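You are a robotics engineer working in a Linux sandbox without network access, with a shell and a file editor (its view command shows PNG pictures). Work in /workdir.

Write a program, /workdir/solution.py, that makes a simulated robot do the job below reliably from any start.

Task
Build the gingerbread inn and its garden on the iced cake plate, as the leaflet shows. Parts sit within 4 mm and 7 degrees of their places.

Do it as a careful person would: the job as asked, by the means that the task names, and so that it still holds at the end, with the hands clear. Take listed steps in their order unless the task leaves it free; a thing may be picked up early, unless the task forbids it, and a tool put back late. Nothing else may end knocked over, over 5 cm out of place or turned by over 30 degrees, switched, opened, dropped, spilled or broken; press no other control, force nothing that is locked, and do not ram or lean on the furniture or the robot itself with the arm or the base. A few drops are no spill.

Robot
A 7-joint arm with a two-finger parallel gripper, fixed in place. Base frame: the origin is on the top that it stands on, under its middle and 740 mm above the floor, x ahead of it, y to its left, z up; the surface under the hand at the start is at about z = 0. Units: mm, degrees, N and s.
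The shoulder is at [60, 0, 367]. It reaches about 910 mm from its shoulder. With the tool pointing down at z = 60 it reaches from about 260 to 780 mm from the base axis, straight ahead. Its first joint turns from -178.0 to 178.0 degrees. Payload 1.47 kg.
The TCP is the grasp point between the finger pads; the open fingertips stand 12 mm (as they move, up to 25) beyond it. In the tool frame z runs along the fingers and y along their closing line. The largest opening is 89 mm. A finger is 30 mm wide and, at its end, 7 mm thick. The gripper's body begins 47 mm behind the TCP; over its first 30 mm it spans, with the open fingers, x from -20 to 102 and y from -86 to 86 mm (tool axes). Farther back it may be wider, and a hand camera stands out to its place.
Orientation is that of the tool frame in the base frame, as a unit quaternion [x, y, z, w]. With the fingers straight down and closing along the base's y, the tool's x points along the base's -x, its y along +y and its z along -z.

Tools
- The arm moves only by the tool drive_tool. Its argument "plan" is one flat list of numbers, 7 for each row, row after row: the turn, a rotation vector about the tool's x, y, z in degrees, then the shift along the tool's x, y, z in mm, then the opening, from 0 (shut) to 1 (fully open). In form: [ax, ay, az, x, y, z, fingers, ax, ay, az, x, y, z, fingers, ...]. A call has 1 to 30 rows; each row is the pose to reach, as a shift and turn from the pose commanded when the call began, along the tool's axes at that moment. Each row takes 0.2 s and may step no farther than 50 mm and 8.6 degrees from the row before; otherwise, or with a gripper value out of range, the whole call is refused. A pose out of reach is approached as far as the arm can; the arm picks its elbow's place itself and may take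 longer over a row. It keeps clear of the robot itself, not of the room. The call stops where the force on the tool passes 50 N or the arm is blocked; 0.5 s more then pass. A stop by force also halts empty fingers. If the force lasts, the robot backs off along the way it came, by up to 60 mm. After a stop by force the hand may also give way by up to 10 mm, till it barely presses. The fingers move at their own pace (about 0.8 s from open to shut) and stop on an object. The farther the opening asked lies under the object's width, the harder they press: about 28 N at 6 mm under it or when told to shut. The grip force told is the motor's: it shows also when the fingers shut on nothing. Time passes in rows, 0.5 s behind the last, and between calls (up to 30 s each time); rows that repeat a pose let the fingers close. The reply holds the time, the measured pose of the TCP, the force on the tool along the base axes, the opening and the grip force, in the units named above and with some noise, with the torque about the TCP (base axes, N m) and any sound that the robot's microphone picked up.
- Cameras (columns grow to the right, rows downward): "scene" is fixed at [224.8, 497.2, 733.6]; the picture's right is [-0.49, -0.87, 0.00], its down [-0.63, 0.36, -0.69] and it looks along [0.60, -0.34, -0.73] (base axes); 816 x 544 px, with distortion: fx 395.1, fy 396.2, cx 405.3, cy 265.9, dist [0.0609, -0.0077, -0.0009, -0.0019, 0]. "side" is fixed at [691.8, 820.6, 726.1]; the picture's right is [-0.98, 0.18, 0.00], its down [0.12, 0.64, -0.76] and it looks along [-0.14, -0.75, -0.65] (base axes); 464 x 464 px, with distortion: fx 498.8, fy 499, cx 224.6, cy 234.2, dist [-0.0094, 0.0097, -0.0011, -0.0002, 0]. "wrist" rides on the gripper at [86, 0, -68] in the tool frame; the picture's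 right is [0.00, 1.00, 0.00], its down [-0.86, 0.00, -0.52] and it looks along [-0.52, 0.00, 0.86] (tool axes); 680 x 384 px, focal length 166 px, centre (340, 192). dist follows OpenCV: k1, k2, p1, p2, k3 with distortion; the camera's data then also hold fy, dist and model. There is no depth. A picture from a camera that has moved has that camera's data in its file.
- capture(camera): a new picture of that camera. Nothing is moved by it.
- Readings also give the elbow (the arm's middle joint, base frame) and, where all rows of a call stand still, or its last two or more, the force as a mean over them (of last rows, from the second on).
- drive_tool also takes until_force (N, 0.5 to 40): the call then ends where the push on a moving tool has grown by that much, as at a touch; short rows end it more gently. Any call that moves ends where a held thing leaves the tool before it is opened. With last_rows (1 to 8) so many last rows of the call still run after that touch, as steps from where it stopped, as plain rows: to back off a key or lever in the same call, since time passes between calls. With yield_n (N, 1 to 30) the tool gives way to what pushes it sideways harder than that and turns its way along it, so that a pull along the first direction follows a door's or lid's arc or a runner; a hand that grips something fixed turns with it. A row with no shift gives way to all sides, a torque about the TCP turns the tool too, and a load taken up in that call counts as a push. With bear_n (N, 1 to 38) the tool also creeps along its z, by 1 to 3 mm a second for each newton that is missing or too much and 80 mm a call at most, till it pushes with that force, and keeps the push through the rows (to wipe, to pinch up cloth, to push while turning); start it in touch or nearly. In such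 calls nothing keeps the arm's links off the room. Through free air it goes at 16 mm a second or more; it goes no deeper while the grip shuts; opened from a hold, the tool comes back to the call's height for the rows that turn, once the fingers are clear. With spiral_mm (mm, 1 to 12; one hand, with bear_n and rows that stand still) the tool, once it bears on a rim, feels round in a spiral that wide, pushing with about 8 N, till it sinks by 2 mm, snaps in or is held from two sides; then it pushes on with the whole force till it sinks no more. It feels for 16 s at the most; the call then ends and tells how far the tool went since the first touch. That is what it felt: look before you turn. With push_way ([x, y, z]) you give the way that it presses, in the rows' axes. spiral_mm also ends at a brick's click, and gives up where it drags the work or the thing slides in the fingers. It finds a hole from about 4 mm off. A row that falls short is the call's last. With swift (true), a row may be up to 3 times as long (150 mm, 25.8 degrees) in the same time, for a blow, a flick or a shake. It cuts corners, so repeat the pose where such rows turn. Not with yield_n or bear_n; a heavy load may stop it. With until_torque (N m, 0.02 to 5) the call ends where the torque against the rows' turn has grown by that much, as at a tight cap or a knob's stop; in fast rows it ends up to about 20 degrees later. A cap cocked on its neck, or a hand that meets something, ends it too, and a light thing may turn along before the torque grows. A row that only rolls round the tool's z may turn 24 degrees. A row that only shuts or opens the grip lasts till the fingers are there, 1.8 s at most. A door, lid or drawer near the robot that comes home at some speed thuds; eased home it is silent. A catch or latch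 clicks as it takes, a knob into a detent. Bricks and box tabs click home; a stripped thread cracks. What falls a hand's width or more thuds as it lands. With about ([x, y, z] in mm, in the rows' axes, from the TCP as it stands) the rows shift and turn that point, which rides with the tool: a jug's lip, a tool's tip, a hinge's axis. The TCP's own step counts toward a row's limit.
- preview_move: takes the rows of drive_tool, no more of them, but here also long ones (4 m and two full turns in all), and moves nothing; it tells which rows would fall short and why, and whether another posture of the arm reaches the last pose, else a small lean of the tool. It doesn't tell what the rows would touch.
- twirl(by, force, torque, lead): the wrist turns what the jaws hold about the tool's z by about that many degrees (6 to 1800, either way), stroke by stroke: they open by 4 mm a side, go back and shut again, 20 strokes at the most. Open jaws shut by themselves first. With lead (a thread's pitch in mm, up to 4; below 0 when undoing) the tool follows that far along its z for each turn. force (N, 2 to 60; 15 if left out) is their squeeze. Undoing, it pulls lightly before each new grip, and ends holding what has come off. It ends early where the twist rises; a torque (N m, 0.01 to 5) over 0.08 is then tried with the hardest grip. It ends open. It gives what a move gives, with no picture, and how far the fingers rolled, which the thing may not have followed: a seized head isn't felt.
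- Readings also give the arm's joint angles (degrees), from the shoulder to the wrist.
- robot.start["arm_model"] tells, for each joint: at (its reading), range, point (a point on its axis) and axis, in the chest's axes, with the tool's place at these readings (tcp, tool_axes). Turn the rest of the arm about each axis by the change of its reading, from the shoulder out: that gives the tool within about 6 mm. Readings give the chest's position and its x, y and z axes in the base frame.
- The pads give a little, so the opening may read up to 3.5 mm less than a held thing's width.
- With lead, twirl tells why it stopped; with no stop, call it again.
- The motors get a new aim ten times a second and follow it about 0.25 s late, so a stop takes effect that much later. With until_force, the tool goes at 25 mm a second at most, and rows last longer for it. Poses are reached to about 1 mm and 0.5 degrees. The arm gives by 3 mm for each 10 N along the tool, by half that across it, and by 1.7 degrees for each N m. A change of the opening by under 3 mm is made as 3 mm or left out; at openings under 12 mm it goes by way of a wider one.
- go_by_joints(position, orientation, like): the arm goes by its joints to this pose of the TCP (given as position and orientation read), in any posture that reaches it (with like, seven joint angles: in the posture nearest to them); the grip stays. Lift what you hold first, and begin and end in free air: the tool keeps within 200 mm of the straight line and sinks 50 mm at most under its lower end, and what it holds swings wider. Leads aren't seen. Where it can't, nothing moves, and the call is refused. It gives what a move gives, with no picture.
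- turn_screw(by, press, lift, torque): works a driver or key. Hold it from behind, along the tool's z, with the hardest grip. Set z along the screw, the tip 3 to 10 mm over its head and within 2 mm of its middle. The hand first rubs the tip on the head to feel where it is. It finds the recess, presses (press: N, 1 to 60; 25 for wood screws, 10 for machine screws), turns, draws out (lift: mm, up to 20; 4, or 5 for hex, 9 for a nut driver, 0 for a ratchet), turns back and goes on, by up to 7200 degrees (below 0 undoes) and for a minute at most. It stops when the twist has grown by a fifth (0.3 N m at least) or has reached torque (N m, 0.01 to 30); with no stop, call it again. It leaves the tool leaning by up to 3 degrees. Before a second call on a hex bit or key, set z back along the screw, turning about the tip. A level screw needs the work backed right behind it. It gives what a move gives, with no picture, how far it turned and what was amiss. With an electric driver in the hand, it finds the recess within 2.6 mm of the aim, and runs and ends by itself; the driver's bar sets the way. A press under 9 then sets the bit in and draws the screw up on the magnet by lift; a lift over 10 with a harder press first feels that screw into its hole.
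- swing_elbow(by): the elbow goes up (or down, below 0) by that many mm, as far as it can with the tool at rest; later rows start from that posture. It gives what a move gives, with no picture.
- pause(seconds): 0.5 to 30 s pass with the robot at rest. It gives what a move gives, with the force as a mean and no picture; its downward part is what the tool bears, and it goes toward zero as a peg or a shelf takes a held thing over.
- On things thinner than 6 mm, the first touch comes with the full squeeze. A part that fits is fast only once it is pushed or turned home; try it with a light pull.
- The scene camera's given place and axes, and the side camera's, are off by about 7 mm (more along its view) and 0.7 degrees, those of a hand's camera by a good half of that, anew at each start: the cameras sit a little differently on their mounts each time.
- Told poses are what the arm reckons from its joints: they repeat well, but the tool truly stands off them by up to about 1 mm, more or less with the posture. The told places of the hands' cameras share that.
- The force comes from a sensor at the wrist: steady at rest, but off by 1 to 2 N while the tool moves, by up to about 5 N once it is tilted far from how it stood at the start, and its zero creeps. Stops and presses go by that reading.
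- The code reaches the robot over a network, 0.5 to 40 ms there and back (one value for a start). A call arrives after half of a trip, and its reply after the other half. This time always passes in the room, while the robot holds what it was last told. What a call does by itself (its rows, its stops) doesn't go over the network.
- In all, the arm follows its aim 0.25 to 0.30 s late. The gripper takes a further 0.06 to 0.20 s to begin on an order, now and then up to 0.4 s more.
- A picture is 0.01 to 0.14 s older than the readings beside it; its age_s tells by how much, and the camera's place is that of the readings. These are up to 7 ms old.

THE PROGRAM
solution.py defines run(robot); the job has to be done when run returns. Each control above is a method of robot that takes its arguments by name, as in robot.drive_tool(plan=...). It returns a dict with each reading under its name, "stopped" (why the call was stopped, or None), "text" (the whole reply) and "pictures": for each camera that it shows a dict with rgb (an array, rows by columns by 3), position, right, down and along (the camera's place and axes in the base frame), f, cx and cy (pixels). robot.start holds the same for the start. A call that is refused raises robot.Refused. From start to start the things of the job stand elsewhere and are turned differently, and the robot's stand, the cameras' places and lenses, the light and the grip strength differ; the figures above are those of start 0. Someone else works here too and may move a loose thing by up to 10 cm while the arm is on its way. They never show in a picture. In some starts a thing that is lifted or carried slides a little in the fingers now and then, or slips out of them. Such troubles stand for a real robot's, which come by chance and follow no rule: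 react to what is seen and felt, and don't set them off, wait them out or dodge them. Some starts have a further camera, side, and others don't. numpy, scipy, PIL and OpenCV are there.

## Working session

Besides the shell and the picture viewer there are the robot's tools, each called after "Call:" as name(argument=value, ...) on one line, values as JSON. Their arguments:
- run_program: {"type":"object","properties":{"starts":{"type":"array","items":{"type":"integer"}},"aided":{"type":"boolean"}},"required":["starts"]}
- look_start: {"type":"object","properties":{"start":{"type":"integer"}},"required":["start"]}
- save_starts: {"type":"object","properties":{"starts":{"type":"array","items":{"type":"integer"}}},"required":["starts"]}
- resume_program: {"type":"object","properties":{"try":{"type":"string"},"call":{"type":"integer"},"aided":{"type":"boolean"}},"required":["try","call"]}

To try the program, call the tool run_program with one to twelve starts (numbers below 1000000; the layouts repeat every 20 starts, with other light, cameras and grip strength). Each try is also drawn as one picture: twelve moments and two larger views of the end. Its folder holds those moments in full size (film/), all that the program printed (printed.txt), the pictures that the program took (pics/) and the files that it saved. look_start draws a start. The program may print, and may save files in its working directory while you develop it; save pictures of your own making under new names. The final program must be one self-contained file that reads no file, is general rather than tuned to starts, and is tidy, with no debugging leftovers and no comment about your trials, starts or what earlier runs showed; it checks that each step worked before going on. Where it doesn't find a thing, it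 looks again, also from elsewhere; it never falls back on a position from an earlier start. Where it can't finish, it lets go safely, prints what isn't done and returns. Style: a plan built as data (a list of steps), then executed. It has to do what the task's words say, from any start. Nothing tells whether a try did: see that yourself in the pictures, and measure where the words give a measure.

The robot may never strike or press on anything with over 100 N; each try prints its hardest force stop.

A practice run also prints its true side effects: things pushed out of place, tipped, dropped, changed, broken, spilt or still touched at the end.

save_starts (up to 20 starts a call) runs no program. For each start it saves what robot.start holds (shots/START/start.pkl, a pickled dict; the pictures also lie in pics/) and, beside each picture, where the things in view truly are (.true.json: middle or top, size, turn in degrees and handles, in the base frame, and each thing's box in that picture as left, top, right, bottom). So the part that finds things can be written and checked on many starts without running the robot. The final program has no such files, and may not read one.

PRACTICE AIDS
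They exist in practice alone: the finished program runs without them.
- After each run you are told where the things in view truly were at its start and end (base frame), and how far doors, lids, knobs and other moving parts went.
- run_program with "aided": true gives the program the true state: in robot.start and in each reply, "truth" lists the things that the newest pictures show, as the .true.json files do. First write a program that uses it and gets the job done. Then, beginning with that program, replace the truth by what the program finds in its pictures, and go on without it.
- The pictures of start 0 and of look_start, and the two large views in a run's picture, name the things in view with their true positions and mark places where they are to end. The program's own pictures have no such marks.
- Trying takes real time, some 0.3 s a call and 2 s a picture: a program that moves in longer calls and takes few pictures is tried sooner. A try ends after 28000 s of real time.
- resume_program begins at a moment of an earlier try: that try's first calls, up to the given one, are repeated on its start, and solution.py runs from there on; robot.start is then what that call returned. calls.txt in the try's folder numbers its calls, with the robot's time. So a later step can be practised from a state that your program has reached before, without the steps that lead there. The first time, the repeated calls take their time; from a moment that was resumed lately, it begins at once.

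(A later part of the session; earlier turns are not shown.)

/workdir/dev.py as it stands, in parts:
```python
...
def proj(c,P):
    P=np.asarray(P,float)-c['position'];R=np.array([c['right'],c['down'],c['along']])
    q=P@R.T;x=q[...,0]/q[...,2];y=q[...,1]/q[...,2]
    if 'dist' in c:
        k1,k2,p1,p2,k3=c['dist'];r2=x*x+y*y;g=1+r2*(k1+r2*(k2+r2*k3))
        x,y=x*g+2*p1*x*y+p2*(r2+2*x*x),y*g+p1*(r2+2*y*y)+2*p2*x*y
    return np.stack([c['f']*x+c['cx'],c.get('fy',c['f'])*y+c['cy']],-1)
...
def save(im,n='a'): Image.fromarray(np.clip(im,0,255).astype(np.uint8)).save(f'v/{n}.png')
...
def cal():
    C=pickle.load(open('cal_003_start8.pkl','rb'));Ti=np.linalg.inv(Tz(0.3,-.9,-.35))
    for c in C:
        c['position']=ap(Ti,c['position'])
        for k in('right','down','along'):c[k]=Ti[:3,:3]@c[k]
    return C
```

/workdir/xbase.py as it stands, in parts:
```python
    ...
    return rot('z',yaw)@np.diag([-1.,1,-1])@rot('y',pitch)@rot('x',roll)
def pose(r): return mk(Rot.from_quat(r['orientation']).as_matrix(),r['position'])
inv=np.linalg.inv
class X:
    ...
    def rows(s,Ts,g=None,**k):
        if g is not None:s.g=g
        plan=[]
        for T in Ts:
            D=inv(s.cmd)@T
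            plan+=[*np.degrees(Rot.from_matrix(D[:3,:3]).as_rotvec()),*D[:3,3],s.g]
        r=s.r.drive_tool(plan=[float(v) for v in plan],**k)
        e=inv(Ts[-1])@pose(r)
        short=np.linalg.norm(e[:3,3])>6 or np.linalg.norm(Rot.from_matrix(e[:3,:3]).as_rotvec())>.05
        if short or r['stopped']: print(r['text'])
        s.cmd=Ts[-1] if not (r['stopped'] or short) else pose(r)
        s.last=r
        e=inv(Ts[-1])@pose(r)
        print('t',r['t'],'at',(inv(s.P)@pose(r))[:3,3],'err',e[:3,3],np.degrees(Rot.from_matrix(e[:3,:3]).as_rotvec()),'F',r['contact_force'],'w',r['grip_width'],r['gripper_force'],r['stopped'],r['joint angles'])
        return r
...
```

View /workdir/v/a.png

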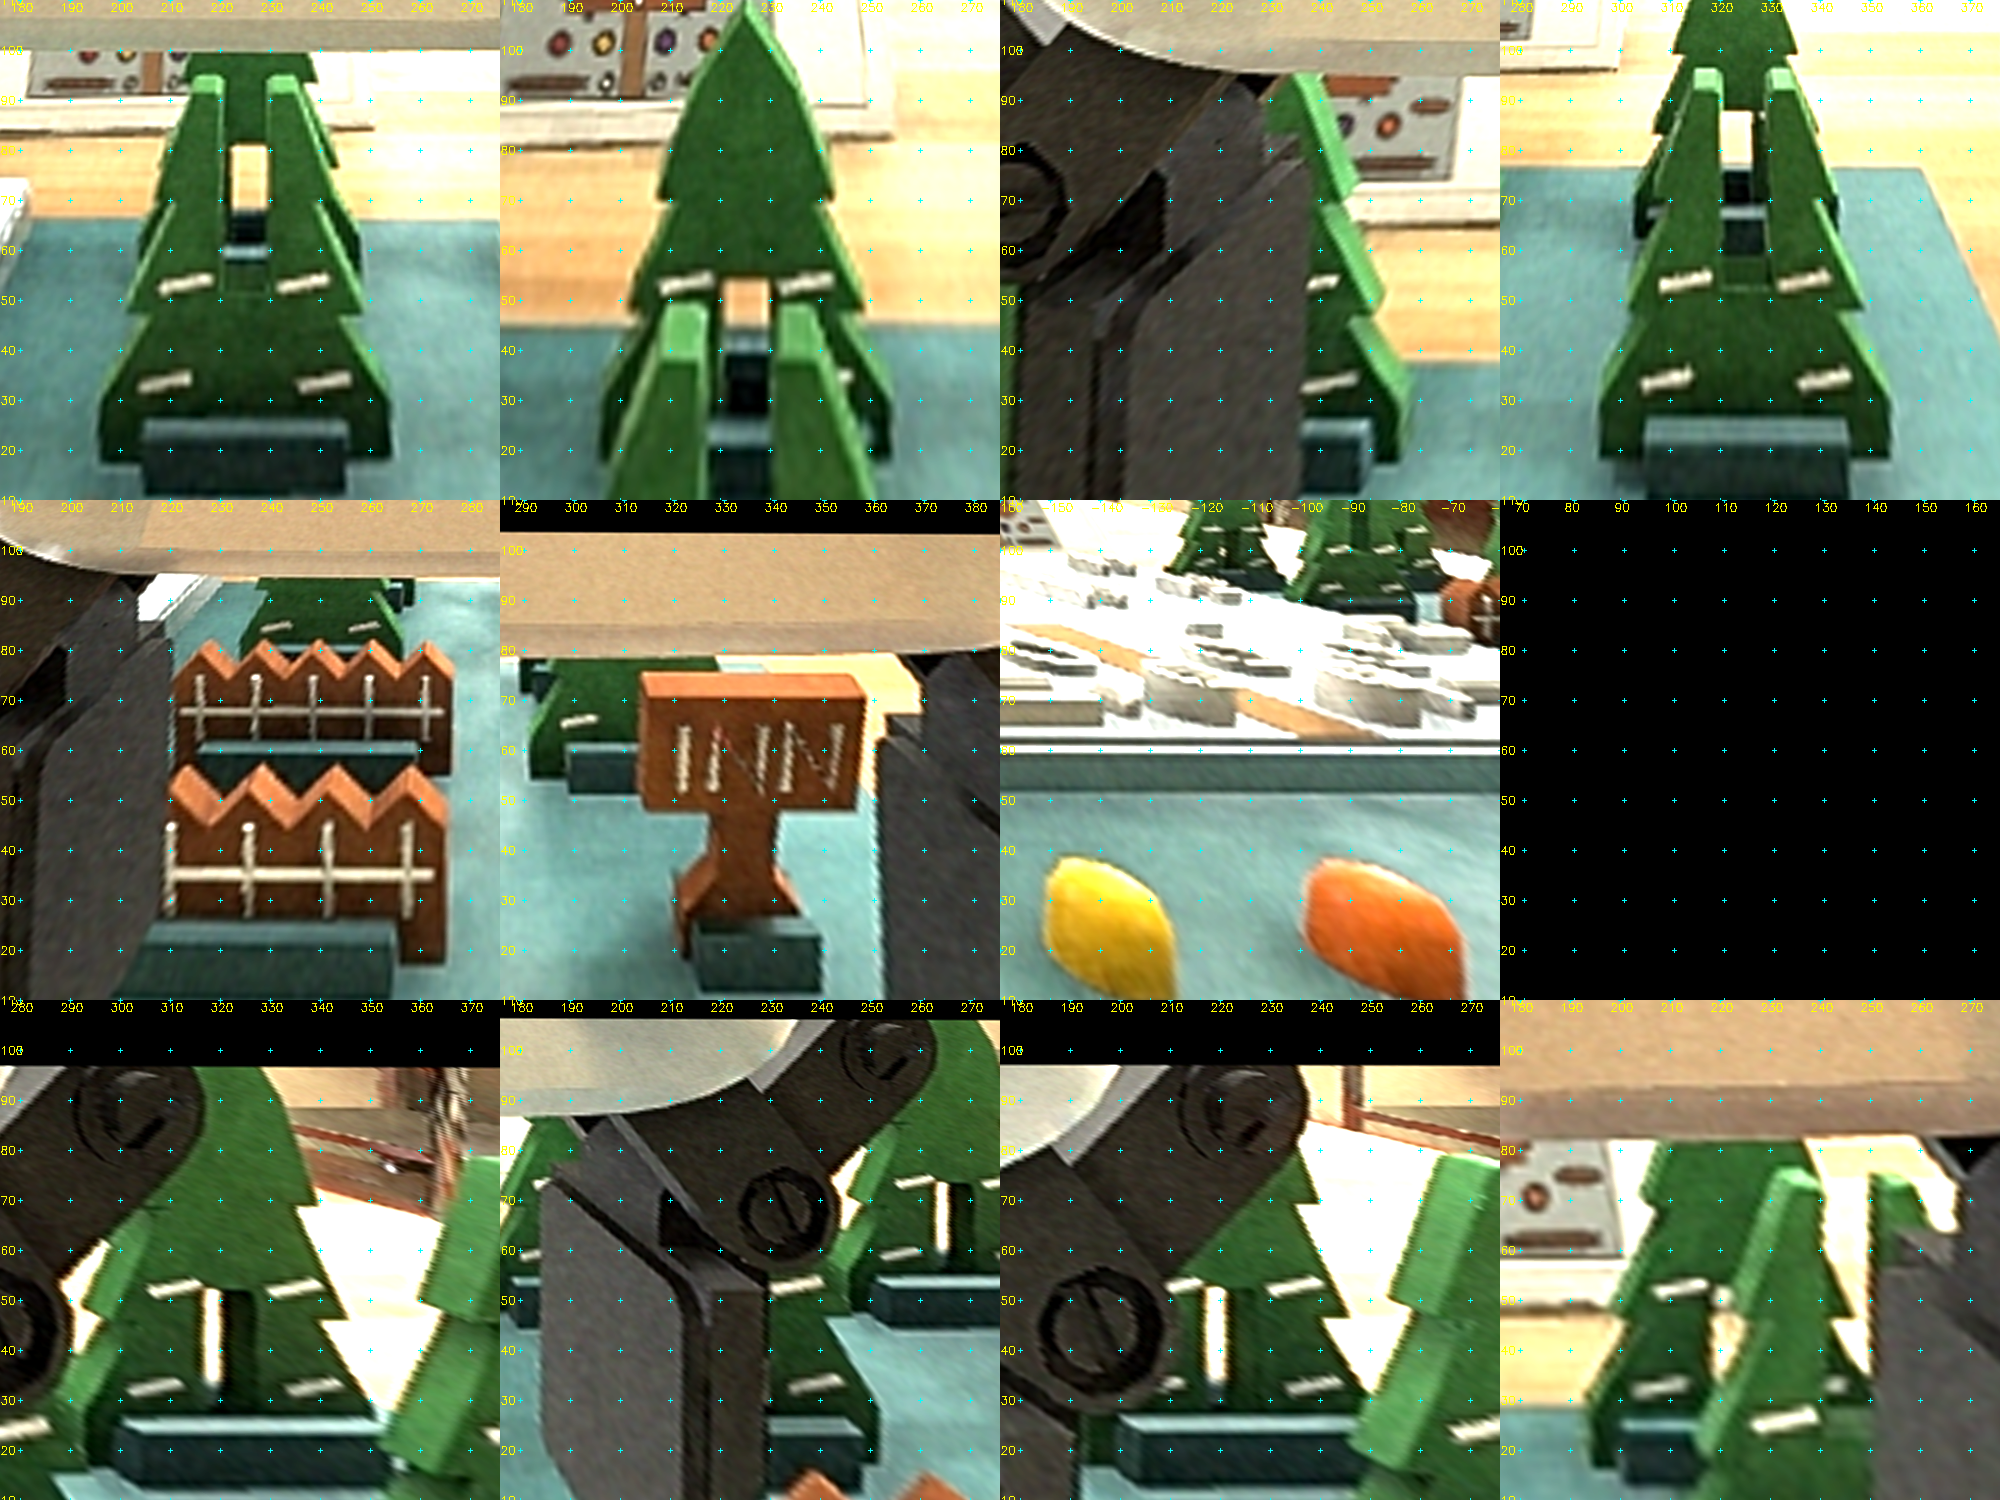

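```bash
mkdir -p /workdir/src && cd /workdir && cat > src/a_geo.py <<'E'
import itertools
import re

import cv2
import numpy as np
from scipy.spatial.transform import Rotation

# ---------------------------------------------------------------- poses

inv = np.linalg.inv
norm = np.linalg.norm
UP = np.array([0.0, 0.0, 1.0])


def shift(x=0.0, y=0.0, z=0.0):
    T = np.eye(4)
    T[:3, 3] = x, y, z
    return T


def turn(axis, degrees):
    i, j = {"x": (1, 2), "y": (2, 0), "z": (0, 1)}[axis]
    c, s = np.cos(np.radians(degrees)), np.sin(np.radians(degrees))
    T = np.eye(4)
    T[i, i], T[i, j], T[j, i], T[j, j] = c, -s, s, c
    return T


def from_six(v):
    """Pose from a rotation vector in degrees and a shift."""
    T = shift(*v[3:6])
    T[:3, :3] = cv2.Rodrigues(np.radians(np.asarray(v[:3], float)))[0]
    return T


def to_six(T):
    return np.r_[np.degrees(Rotation.from_matrix(T[:3, :3]).as_rotvec()), T[:3, 3]]


def apply(T, points):
    return np.asarray(points, float) @ T[:3, :3].T + T[:3, 3]


def apart(A, B):
    """Distance (mm) and angle (degrees) between two poses."""
    v = to_six(inv(A) @ B)
    return norm(v[3:]), norm(v[:3])


def blend(A, B, share):
    return A @ from_six(to_six(inv(A) @ B) * share)


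def heading(v):
    return np.degrees(np.arctan2(v[1], v[0]))


def wrap(degrees):
    return (degrees + 180.0) % 360.0 - 180.0


# ---------------------------------------------------------------- solids


class Shape:
    """A closed solid with flat faces, wound anticlockwise as seen from outside."""

    def __init__(self, points, faces):
        self.points = np.array(points, float)
        self.faces = [np.array(f) for f in faces]
        normals = [np.cross(p, np.roll(p, -1, 0)).sum(0) for p in (self.points[f] for f in self.faces)]
        self.normals = np.array([n / max(norm(n), 1e-9) for n in normals])
        self.anchors = np.array([self.points[f[0]] for f in self.faces])
        owner = {(f[i - 1], f[i]): k for k, f in enumerate(self.faces) for i in range(len(f))}
        self.edges = np.array([(a, b, k, owner[b, a]) for (a, b), k in owner.items() if a < b])
        self.creased = (self.normals[self.edges[:, 2]] * self.normals[self.edges[:, 3]]).sum(1) < 0.85


def slab(outline, y0, y1):
    """An outline in x and z, drawn out from y0 to y1."""
    o = np.array(outline, float)
    if (o[:, 0] * np.roll(o[:, 1], -1) - o[:, 1] * np.roll(o[:, 0], -1)).sum() < 0:
        o = o[::-1]
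    n = len(o)
    points = [(x, y, z) for y in (y0, y1) for x, z in o]
    sides = [(i, n + i, n + (i + 1) % n, (i + 1) % n) for i in range(n)]
    return Shape(points, [range(n), range(2 * n - 1, n - 1, -1)] + sides)


def box(x0, x1, y0, y1, z0, z1):
    return slab([(x0, z0), (x1, z0), (x1, z1), (x0, z1)], y0, y1)


def lathe(profile, n=20):
    """A profile of radii and heights, turned about z."""
    a = np.arange(n) * 2 * np.pi / n
    points = [(r * np.cos(t), r * np.sin(t), z) for r, z in profile for t in a]
    last = (len(profile) - 1) * n
    sides = [(k + i, k + (i + 1) % n, k + n + (i + 1) % n, k + n + i) for k in range(0, last, n) for i in range(n)]
    return Shape(points, [range(n - 1, -1, -1), range(last, last + n)] + sides)


def mirrored(half):
    return list(half) + [(-x, z) for x, z in reversed(half) if x > 0]


class Body:
    """A solid at a pose, and what it is made of."""

    def __init__(self, name, shape, stuff, pose):
        self.name, self.shape, self.stuff, self.pose = name, shape, stuff, pose
E
cat > src/c_vis.py <<'E'


# ---------------------------------------------------------------- pictures

# Each stuff's colour as log(red / green), log(blue / green) and a scaled log of its brightness.
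COLOURS = {
    "board": (-0.38, -0.03, 0.0), "icing": (0.03, -0.08, 0.3), "wood": (0.24, -0.45, 0.25),
    "path": (0.36, -0.72, 0.1), "biscuit": (0.66, -0.68, -0.1), "fir": (-0.55, -0.8, -0.1),
    "mint": (0.1, -0.12, 0.3), "red": (1.4, 0.0, 0.0), "yellow": (0.2, -1.6, 0.15),
    "purple": (0.6, 0.85, -0.05), "orange": (0.8, -1.0, 0.1), "finger": (0.03, -0.08, -0.45),
    "hand": (0.1, -0.15, 0.2),
}
STUFFS = list(COLOURS)
PALETTE = np.array([COLOURS[s] for s in STUFFS])


def tints(rgb):
    log = np.log(np.maximum(rgb, 0) + 8.0)
    return np.stack([log[..., 0] - log[..., 1], log[..., 2] - log[..., 1], 0.1 * log.sum(-1) - 1.4], -1)


class View:
    """A picture with its camera; pose is the camera's frame (right, down, along) in the work frame."""

    def __init__(self, picture, pose=None):
        self.rgb = np.asarray(picture["rgb"], np.float32)[..., :3]
        self.size = self.rgb.shape[1::-1]
        self.focal = np.array([picture["f"], picture.get("fy", picture["f"])], float)
        self.centre = np.array([picture["cx"], picture["cy"]], float) - 0.5
        self.dist = np.array(picture["dist"], float) if picture.get("dist") is not None else None
        self.told = shift(*picture["position"])
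        axes = np.array([picture["right"], picture["down"], picture["along"]]).T
        self.told[:3, :3] = Rotation.from_matrix(axes).as_matrix()
        self.pose = self.told if pose is None else pose
        grid = np.dstack(np.meshgrid(np.arange(self.size[0]), np.arange(self.size[1]))).astype(np.float32)
        self.rays = ((grid - self.centre) / self.focal).astype(np.float32)
        if self.dist is not None:
            goal = self.rays.copy()
            for _ in range(6):
                self.rays += goal - self.bend(self.rays)

    def bend(self, q):
        k1, k2, p1, p2, k3 = self.dist
        x, y = q[..., 0], q[..., 1]
        r2 = np.minimum(x * x + y * y, 2.5)
        gain = 1 + r2 * (k1 + r2 * (k2 + r2 * k3))
        return np.stack([x * gain + 2 * p1 * x * y + p2 * (r2 + 2 * x * x),
                         y * gain + p1 * (r2 + 2 * y * y) + 2 * p2 * x * y], -1)

    def pixels(self, points):
        """Pixels of points given in the camera's frame."""
        q = points[..., :2] / np.maximum(points[..., 2:], 1e-3)
        return (q if self.dist is None else self.bend(q)) * self.focal + self.centre

    def project(self, points):
        return self.pixels(apply(inv(self.pose), points))

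    def inside(self, uv, margin=1):
        return ((uv >= margin) & (uv <= np.array(self.size) - 1 - margin)).all(-1)

    def sample(self, uv, image=None):
        flat = uv.reshape(-1, uv.shape[-2], 2).astype(np.float32)
        image = self.rgb if image is None else image
        out = cv2.remap(image, flat, None, cv2.INTER_LINEAR, borderMode=cv2.BORDER_REPLICATE)
        return out.reshape(uv.shape[:-1] + image.shape[2:])

    def clip(self, polygon):
        """The part of a polygon (camera's frame) that lies in the picture's pyramid."""
        wide, high = 1.05 * np.array(self.size) / 2 / self.focal + 0.05
        for plane in ((1, 0, wide), (-1, 0, wide), (0, 1, high), (0, -1, high)):
            side = polygon @ plane
            if (side > 0).all():
                continue
            kept = []
            for i in range(len(polygon)):
                if side[i - 1] * side[i] < 0:
                    kept.append(polygon[i - 1] + (polygon[i] - polygon[i - 1]) * side[i - 1] / (side[i - 1] - side[i]))
                if side[i] > 0:
                    kept.append(polygon[i])
            if len(kept) < 3:
                return None
            polygon = np.array(kept)
        return polygon

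    def draw(self, bodies):
        """For each pixel the number of the body that shows there (or -1), and 1 / depth."""
        label = np.full(self.size[::-1], -1, np.int16)
        near = np.zeros(self.size[::-1], np.float32)
        back = inv(self.pose)
        for number, body in enumerate(bodies):
            T, shape = back @ body.pose, body.shape
            points = apply(T, shape.points)
            uv = self.pixels(points)
            seen = self.inside(uv, -10) & (points[:, 2] > 1)
            if not seen.any() and (points[:, 2].max() < 1 or np.ptp(shape.points, axis=0).max() < 70):
                continue
            normals = shape.normals @ T[:3, :3].T
            reach = (normals * apply(T, shape.anchors)).sum(1)
            for k in np.flatnonzero(reach < -1e-3):
                face = shape.faces[k]
                corners = uv[face]
                if not seen[face].all() or (self.dist is not None and np.ptp(corners, axis=0).max() > 120):
                    polygon = self.clip(points[face])
                    if polygon is None:
                        continue
                    polygon = np.linspace(polygon, np.roll(polygon, -1, 0), 6, False, axis=1).reshape(-1, 3)
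                    corners = self.pixels(polygon)
                x0, y0 = np.maximum(corners.min(0).astype(int), 0)
                x1, y1 = np.minimum(corners.max(0).astype(int) + 2, self.size)
                if x1 <= x0 or y1 <= y0:
                    continue
                mask = np.zeros((y1 - y0, x1 - x0), np.uint8)
                cv2.fillPoly(mask, [np.rint((corners - (x0, y0)) * 16).astype(np.int32)], 1, cv2.LINE_8, 4)
                n = normals[k] / reach[k]
                depth = np.minimum(self.rays[y0:y1, x0:x1] @ n[:2].astype(np.float32) + n[2],
                                   1 / max(points[face, 2].min(), 1))
                front = (mask > 0) & (depth > near[y0:y1, x0:x1])
                near[y0:y1, x0:x1][front] = depth[front]
                label[y0:y1, x0:x1][front] = number
        return label, near


def lookup(image, uv):
    x = np.clip(np.rint(uv[..., 0]).astype(int), 0, image.shape[1] - 1)
    y = np.clip(np.rint(uv[..., 1]).astype(int), 0, image.shape[0] - 1)
    return image[y, x]


class Edges:
    """Points on a body's visible edges in one view, each with the edge that the picture shows near it."""

    def __init__(self, view, bodies, number, drawn, reach, creases=False, spacing=3.0):
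        self.view, self.body = view, bodies[number]
        self.expected = 0
        self.points = np.zeros((0, 3))
        if self.lay_out(bodies, number, drawn, creases, spacing):
            self.search(reach)

    def lay_out(self, bodies, number, drawn, creases, spacing):
        view, shape = self.view, self.body.shape
        label, near = drawn
        T = inv(view.pose) @ self.body.pose
        eye = inv(T)[:3, 3]
        facing = (shape.normals * (eye - shape.anchors)).sum(1) > 0
        left, right = facing[shape.edges[:, 2]], facing[shape.edges[:, 3]]
        chosen = (left != right) | (left & right & shape.creased & creases)
        edges, rim, left = shape.edges[chosen], (left != right)[chosen], left[chosen]
        ends = np.where(left[:, None], edges[:, :2], edges[:, 1::-1])
        a, b = shape.points[ends[:, 0]], shape.points[ends[:, 1]]
        pa, pb = apply(T, a), apply(T, b)
        length = np.minimum(norm(view.pixels(pa) - view.pixels(pb), axis=1), 500)
        counts = (length / spacing + 0.7).astype(int)
        which = np.repeat(np.arange(len(edges)), counts)
        if not len(which):
            return False
        share = (np.arange(len(which)) - (np.cumsum(counts) - counts)[which] + 0.5) / counts[which]
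        seen = pa[which] + (pb - pa)[which] * share[:, None]
        uv = view.pixels(seen)
        along = view.pixels(seen + 1e-3 * (pb - pa)[which]) - uv
        along /= np.maximum(norm(along, axis=1), 1e-9)[:, None]
        out = np.c_[-along[:, 1], along[:, 0]]
        keep = view.inside(uv, 5) & (seen[:, 2] > 15)
        keep &= (lookup(label, uv - 1.5 * out) == number) & (lookup(label, uv - 0.4 * out) == number)
        beyond = lookup(label, uv + 2 * out)
        farthest = np.minimum(lookup(near, uv + 1.5 * out), lookup(near, uv))
        keep &= farthest * (0.975 * seen[:, 2] - 1) < 1
        stuffs = np.array([STUFFS.index(b.stuff) for b in bodies] + [-1])
        keep &= (stuffs[beyond] == stuffs[lookup(label, uv + 3.2 * out)]) & (beyond >= 0)
        keep &= stuffs[beyond] != STUFFS.index("hand")
        self.step = PALETTE[stuffs[beyond]] - PALETTE[stuffs[number]]
        self.plain = norm(self.step, axis=1) < 0.2
        keep &= np.where(self.plain, creases, rim[which])
        self.ends, self.share = ends[which][keep], share[keep]
        self.points = (a[which] + (b - a)[which] * share[:, None])[keep]
        self.uv, self.out, self.step, self.plain = uv[keep], out[keep], self.step[keep], self.plain[keep]
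        self.expected = int((~self.plain).sum())
        return keep.any()

    def search(self, reach):
        """Finds the colour step by its hue, then places it to a fraction of a pixel by its steepest rise."""
        view, rows = self.view, np.arange(len(self.points))
        along = self.out[:, ::-1] * (1, -1)

        def profiles(middle, offsets):
            line = middle[:, None] + offsets[:, None] * self.out[:, None]
            return sum(view.sample(line + k * along[:, None]) for k in (-1, 0, 1)) / 3

        offsets = np.arange(-reach - 1.5, reach + 1.6, 0.5)
        tint = tints(profiles(self.uv, offsets))
        change = tint[:, 6:] - tint[:, :-6]
        size = np.maximum(norm(self.step, axis=1), 0.2)[:, None]
        rise = (change * self.step[:, None]).sum(-1) / size
        astray = np.sqrt(np.maximum((change ** 2).sum(-1) - rise ** 2, 0))
        score = (np.minimum(rise, 1.3 * size) - 0.4 * astray) / size
        best = np.argmax(score * (1 - 0.3 * (offsets[3:-3] / reach) ** 2), 1)
        found = self.plain | (score[rows, best] > 0.3)
        middle = self.uv + np.where(self.plain, 0, offsets[3:-3][best])[:, None] * self.out

        offsets = np.arange(-2.5, 2.51, 0.25)
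        line = profiles(middle, offsets)
        contrast = line[:, -4:].mean(1) - line[:, :4].mean(1)
        size = np.maximum(norm(contrast, axis=1), 1e-6)
        level = (line * contrast[:, None]).sum(-1) / size[:, None]
        slope = level[:, 4:] - level[:, :-4]
        peak = 2 + np.argmax(slope[:, 2:-2], 1)
        top = slope[rows, peak]
        weight = np.maximum(slope - 0.4 * top[:, None], 0) * (abs(np.arange(slope.shape[1]) - peak[:, None]) <= 4)
        place = (weight * offsets[2:-2]).sum(1) / np.maximum(weight.sum(1), 1e-6)
        found &= top > np.where(self.plain, 9, 5)
        self.seen = (middle + place[:, None] * self.out)[found]
        for name in ("points", "out", "plain", "ends", "share"):
            setattr(self, name, getattr(self, name)[found])

    def misfit(self, body_in_camera):
        """Pixels from each edge point to the edge seen, for the body at that pose in the camera's frame."""
        if not len(self.points):
            return np.zeros(0)
        return ((self.view.pixels(apply(body_in_camera, self.points)) - self.seen) * self.out).sum(1)


def solve(misfit, spread, start, tolerance, rounds=4):
    """Robust least squares. misfit(x) is in pixels; spread is how far each x is expected to lie from 0."""
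    x, spread = np.array(start, float), np.asarray(spread, float)
    for _ in range(rounds):
        r = misfit(x)
        J = np.array([(misfit(x + 1e-3 * e) - r) / 1e-3 for e in np.eye(len(x))]).T
        dx = np.zeros(len(x))
        for _ in range(6):
            w = 1 / (1 + ((r + J @ dx) / tolerance) ** 2) ** 2 / tolerance ** 2
            H = J.T @ (J * w[:, None]) + np.diag(spread ** -2)
            dx = -np.linalg.solve(H, J.T @ (w * r) + x / spread ** 2)
        x += dx
        if abs(dx).max() < 0.02:
            break
    return x, H
E
cat > mfit.py <<'E'
from dev import *
exec(open('src/a_geo.py').read()+open('src/c_vis.py').read())
P=dict(bx0=-385,bx1=385,by0=-212,by1=112,bz=14,pz=29,px=160,py=112,pw=13,py1=-19,pathz=29.3,
 wl=65,wh=60,ws=45,wsw=4.8,wsd=30,gw=75,gs=55,gsw=4.8,gsd=30.5,gh=125,ge=62,gex=75,l1x=82,l1z=69.5,l2x=89,l2z=64,l3z=49,rl=62.5,rh=96,
 f1=7,f2x=18.5,f2z=32,f3x=24,f4x=14,f4z=55,f5x=18,f6x=10,fsw=4.8,fsd=38,fh=92,fv=28,s1=21,s2z=35,s3=7,s4z=21,s5=13,s5z=10,sh=61,t=4,
 hh=10,hg=4.6,ht=4,gr=9.5,gr2=9,gz2=12,gh2=20,sr=4.5,lr=5.5,ll=55,lz=29,
 wx=55,wy=43,wrl=34,wrg=4.7,wrt=5,wrh=9,wsg=66,wsh=8,wsl=6,
 tx=125,ty=57,t0=12,t1=29,trg=4.7,trt=5,trh=10,tsg=31,tsh=10,tsl=6,
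 ex=92,ey=-100,erl=30,erg=4.7,ert=5,erh=8,esg=41,esh=8,esl=6,
 nx=128,ny=-40,nrl=11,nrg=4.7,nrt=5,nrh=10,nsg=14,nsh=10,nsl=6,ch=2.5,cw=1.8,st=4,
 r1x=36,r2x=88,ry=-58,ro=14,ri=10,rz=5,kx=29,ky=-98,ko=10,ki=5.5,kz=14,kc=2.5)
POS=dict(wall0=(-281.5,-165.5),wall1=(-281.5,-113.5),roof0=(-281,-61.5),roof1=(-281,-9.5),gable0=(-280.5,42.5),gable1=(-280.5,94.5),
 split0=(225,39.5),split1=(325,39.5),point0=(225,91.5),point1=(325,91.5),fence0=(235,-64.5),fence1=(235,-12.5),sign=(335,-27),
 yellow=(-135,-170),orange=(-80,-170),red=(-25,-170),purple=(30,-170),stick0=(85,-170),stick1=(140,-170),ridge=(285,-170))
for k,v in POS.items(): P[k+'.x'],P[k+'.y']=v
HL=dict(wall=30,roof=30,gable=30,split=20,point=28,fence=30,sign=12)
for k,v in HL.items(): P['h'+k]=v
import os,json
if os.path.exists('P.json'): P.update(json.load(open('P.json')))
class D(dict):
    __getattr__=dict.__getitem__
def model(P):
    p=D(P);B=[];I=np.eye(4)
    def add(n,s,st,T=I):B.append(Body(n,s,st,T))
    add('table',box(-480,480,-240,140,-5,0),'wood')
    add('board',box(p.bx0,p.bx1,p.by0,p.by1,0,p.bz),'board')
    add('plate',box(-p.px,p.px,-p.py,p.py,p.pz-5,p.pz),'icing')
    add('path',box(-p.pw,p.pw,-111.5,p.py1,p.pz,p.pathz),'path')
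    c=1.5
    fir=[(30,0),(30,p.f1),(p.f2x,p.f2z),(p.f3x,p.f2z),(p.f4x,p.f4z),(p.f5x,p.f4z),(p.f6x,76)]
    O=dict(wall=[(p.wl,0),(p.wl,p.wh),(p.ws+p.wsw+c,p.wh),(p.ws+p.wsw,p.wh-2*c),(p.ws+p.wsw,p.wsd),(p.ws-p.wsw,p.wsd),(p.ws-p.wsw,p.wh-2*c),(p.ws-p.wsw-c,p.wh)],
     roof=[(p.rl,0),(p.rl,p.rh)],
     gable=[(p.gs-p.gsw-c,0),(p.gs-p.gsw,2*c),(p.gs-p.gsw,p.gsd),(p.gs+p.gsw,p.gsd),(p.gs+p.gsw,2*c),(p.gs+p.gsw+c,0),(p.gw,0),(p.gw,p.l3z),(p.l2x,p.l2z),(p.l1x,p.l1z),(p.gex,p.ge),(0,p.gh)],
     split=fir+[(p.fsw+c,76),(p.fsw,76-2*c),(p.fsw,p.fsd)],point=[(p.fsw,p.fsd),(p.fsw,2*c),(p.fsw+c,0)]+fir+[(0,p.fh)],
     fence=[(40,0),(40,p.fv),(32,36),(24,p.fv),(16,36),(8,p.fv),(0,36)],sign=[(p.s5,0),(p.s5,p.s5z),(p.s3,p.s4z),(p.s3,p.s2z),(p.s1,p.s2z),(p.s1,p.sh)])
    S={k:slab(mirrored(o),-p.t,p.t) for k,o in O.items()}
    gum=lathe([(p.gr,0),(p.gr2,p.gz2)]+[(p.gr2*np.cos(a),p.gz2+(p.gh2-p.gz2)*np.sin(a)) for a in np.radians([25,50,72])])
    for n in POS:
        k=n.rstrip('01');T=shift(P[n+'.x'],P[n+'.y'],14)
        if k in S:
            add(n,S[k],'fir' if k in('split','point') else 'biscuit',T)
            h=P['h'+k]
            add('h'+n,box(-h,h,p.hg,p.hg+p.ht,0,p.hh),'board',T);add('h'+n,box(-h,h,-p.hg-p.ht,-p.hg,0,p.hh),'board',T)
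        elif k=='stick': add(n,lathe([(p.sr,0),(p.sr,60)]),'mint',T);add('h'+n,lathe([(9.5,0),(9.5,12)]),'board',T)
        elif k=='ridge': add(n,lathe([(p.lr,-p.ll),(p.lr,p.ll)]),'mint',shift(P[n+'.x'],P[n+'.y'],p.lz)@turn('y',90))
        else: add(n,gum,k,T)
    def rail(T,g,t,h,y0,y1):
        s=slab([(g,0),(g+t,0),(g+t,h),(g+p.cw,h),(g,h-p.ch)],y0,y1)
        add('rail',s,'icing',T);add('rail',s,'icing',T@turn('z',180))
    def seat(k,T,spans):
        for a,b in spans: rail(T,P[k+'rg'],P[k+'rt'],P[k+'rh'],a,b)
        rail(T@turn('z',90),P[k+'sg'],p.st,P[k+'sh'],-P[k+'sl'],P[k+'sl'])
    for s in(-1,1):
        seat('w',shift(s*p.wx,p.wy,p.pz),[(-p.wrl,p.wrl)])
        seat('t',shift(s*p.tx,p.ty,p.pz),[(p.t0,p.t1),(-p.t1,-p.t0)])
        seat('e',shift(s*p.ex,p.ey,p.pz)@turn('z',90),[(-p.erl,p.erl)])
        for x in(p.r1x,p.r2x): add('ring',lathe([(p.ro,0),(p.ro,p.rz),(p.ri+1.5,p.rz),(p.ri,p.rz-2),(p.ri,.1)]),'icing',shift(s*x,p.ry,p.pz))
        add('sock',lathe([(p.ko,0),(p.ko,p.kz),(p.ki+p.kc,p.kz),(p.ki,p.kz-4),(p.ki,.1)]),'icing',shift(s*p.kx,p.ky,p.pz))
    seat('n',shift(p.nx,p.ny,p.pz)@turn('z',90),[(-p.nrl,p.nrl)])
    return B
def overlay(v,B,k=2,gain=1.2,cre=True):
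    dr=v.draw(B);im=cv2.resize(np.clip(v.rgb*gain,0,255).astype(np.uint8),None,fx=k,fy=k,interpolation=cv2.INTER_CUBIC)
    for i,b in enumerate(B):
        if b.name=='table':continue
        e=Edges.__new__(Edges);e.view=v;e.body=b
        if e.lay_out(B,i,dr,cre,2.):
            for u in e.uv: cv2.circle(im,(int((u[0]+.5)*k),int((u[1]+.5)*k)),0,(255,0,255) if b.stuff in('icing','mint','red') else (0,255,255),-1)
    return im
E
cat > t.py <<'E'
from mfit import *
import time
C=cal();B=model(P);ims=[]
for i in(14,42,46,48):
    t=time.time();v=View(C[i]);ims.append(overlay(v,B,3,1.)[:700,500:1540][::-1,::-1]);print(time.time()-t)
save(grid(ims,2))
E
python3 t.py
```

```text
0.08856034278869629
0.08526015281677246
0.0694735050201416
0.06828498840332031
```

View /workdir/v/a.png

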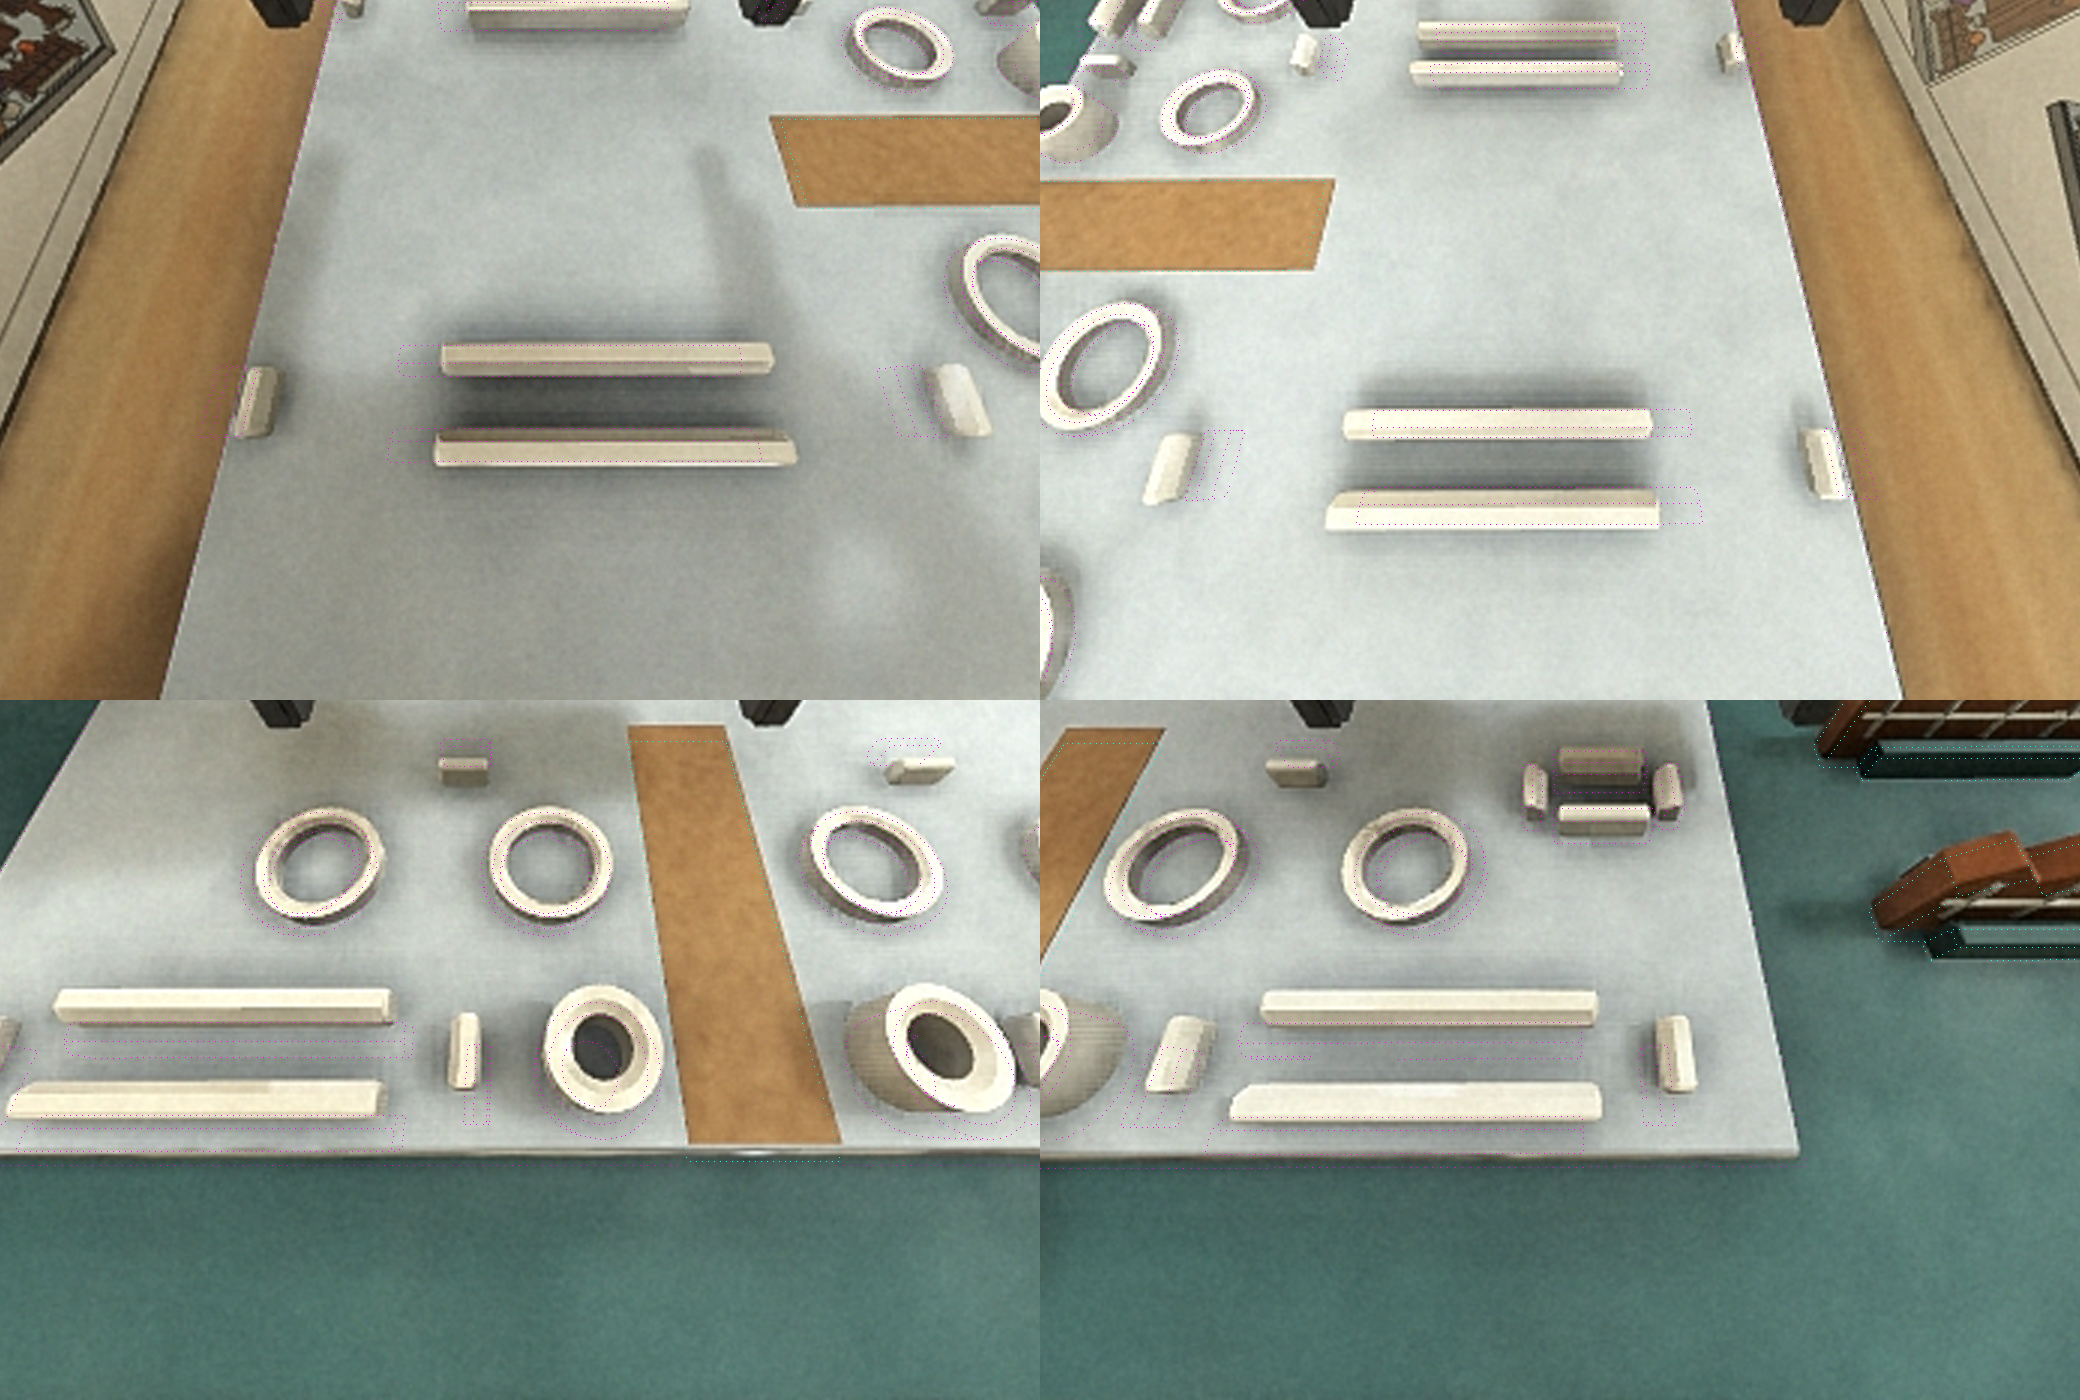

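```bash
cd /workdir && cat > t.py <<'E'
from mfit import *
L=pickle.load(open('runs/003_start8/log.pkl','rb'))
L=[L[57]]+[l for l in L if l['name']=='finger']
def pose(r):
    T=shift(*r['position']);T[:3,:3]=Rot.from_quat(r['orientation']).as_matrix();return T
for l in L[:3]:
    v=View(l['pictures']['wrist']);M=inv(pose(l['read']))@v.told;print(np.round(M,4).tolist())
M=shift(86,0,-68);M[:3,:3]=np.array([[0,1,0],[-.856,0,-.517],[-.517,0,.856]]).T
M=M@from_six([0.41,-0.01,0.34,1.95,0.75,4.05]);print(M)
ims=[]
for l in L[0:1]+L[2:3]+L[4:]:
    c=dict(l['pictures']['wrist']);c.update(position=M[:3,3],right=M[:3,0],down=M[:3,1],along=M[:3,2])
    c['rgb']=(255*(c['rgb']/255.)**.6).astype(np.uint8)
    im=og(c,(15,-20,-60),(0,1,0),(0,0,1),110,100,.16);cv2.putText(im,str(l['read']['grip_width']),(300,600),0,1,(255,0,0),2);ims.append(im)
save(grid(ims,3))
E
python3 t.py
```

```text
[[0.0013, -0.8568, -0.5157, 85.8671], [1.0, 0.0001, 0.0022, -0.6897], [-0.0019, -0.5157, 0.8568, -68.5575], [0.0, 0.0, 0.0, 1.0]]
[[-0.0015, -0.8565, -0.5161, 85.962], [1.0, -0.0017, -0.0001, -0.2387], [-0.0008, -0.5161, 0.8565, -68.476], [0.0, 0.0, 0.0, 1.0]]
[[-0.0014, -0.8565, -0.5161, 85.962], [1.0, -0.0016, -0.0, -0.2387], [-0.0008, -0.5161, 0.8565, -68.476], [0.0, 0.0, 0.0, 1.0]]
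[[ -0.01  -0.86  -0.51  83.26]
 [  1.    -0.01  -0.     1.95]
 [ -0.    -0.51   0.86 -64.92]
 [  0.     0.     0.     1.  ]]
```

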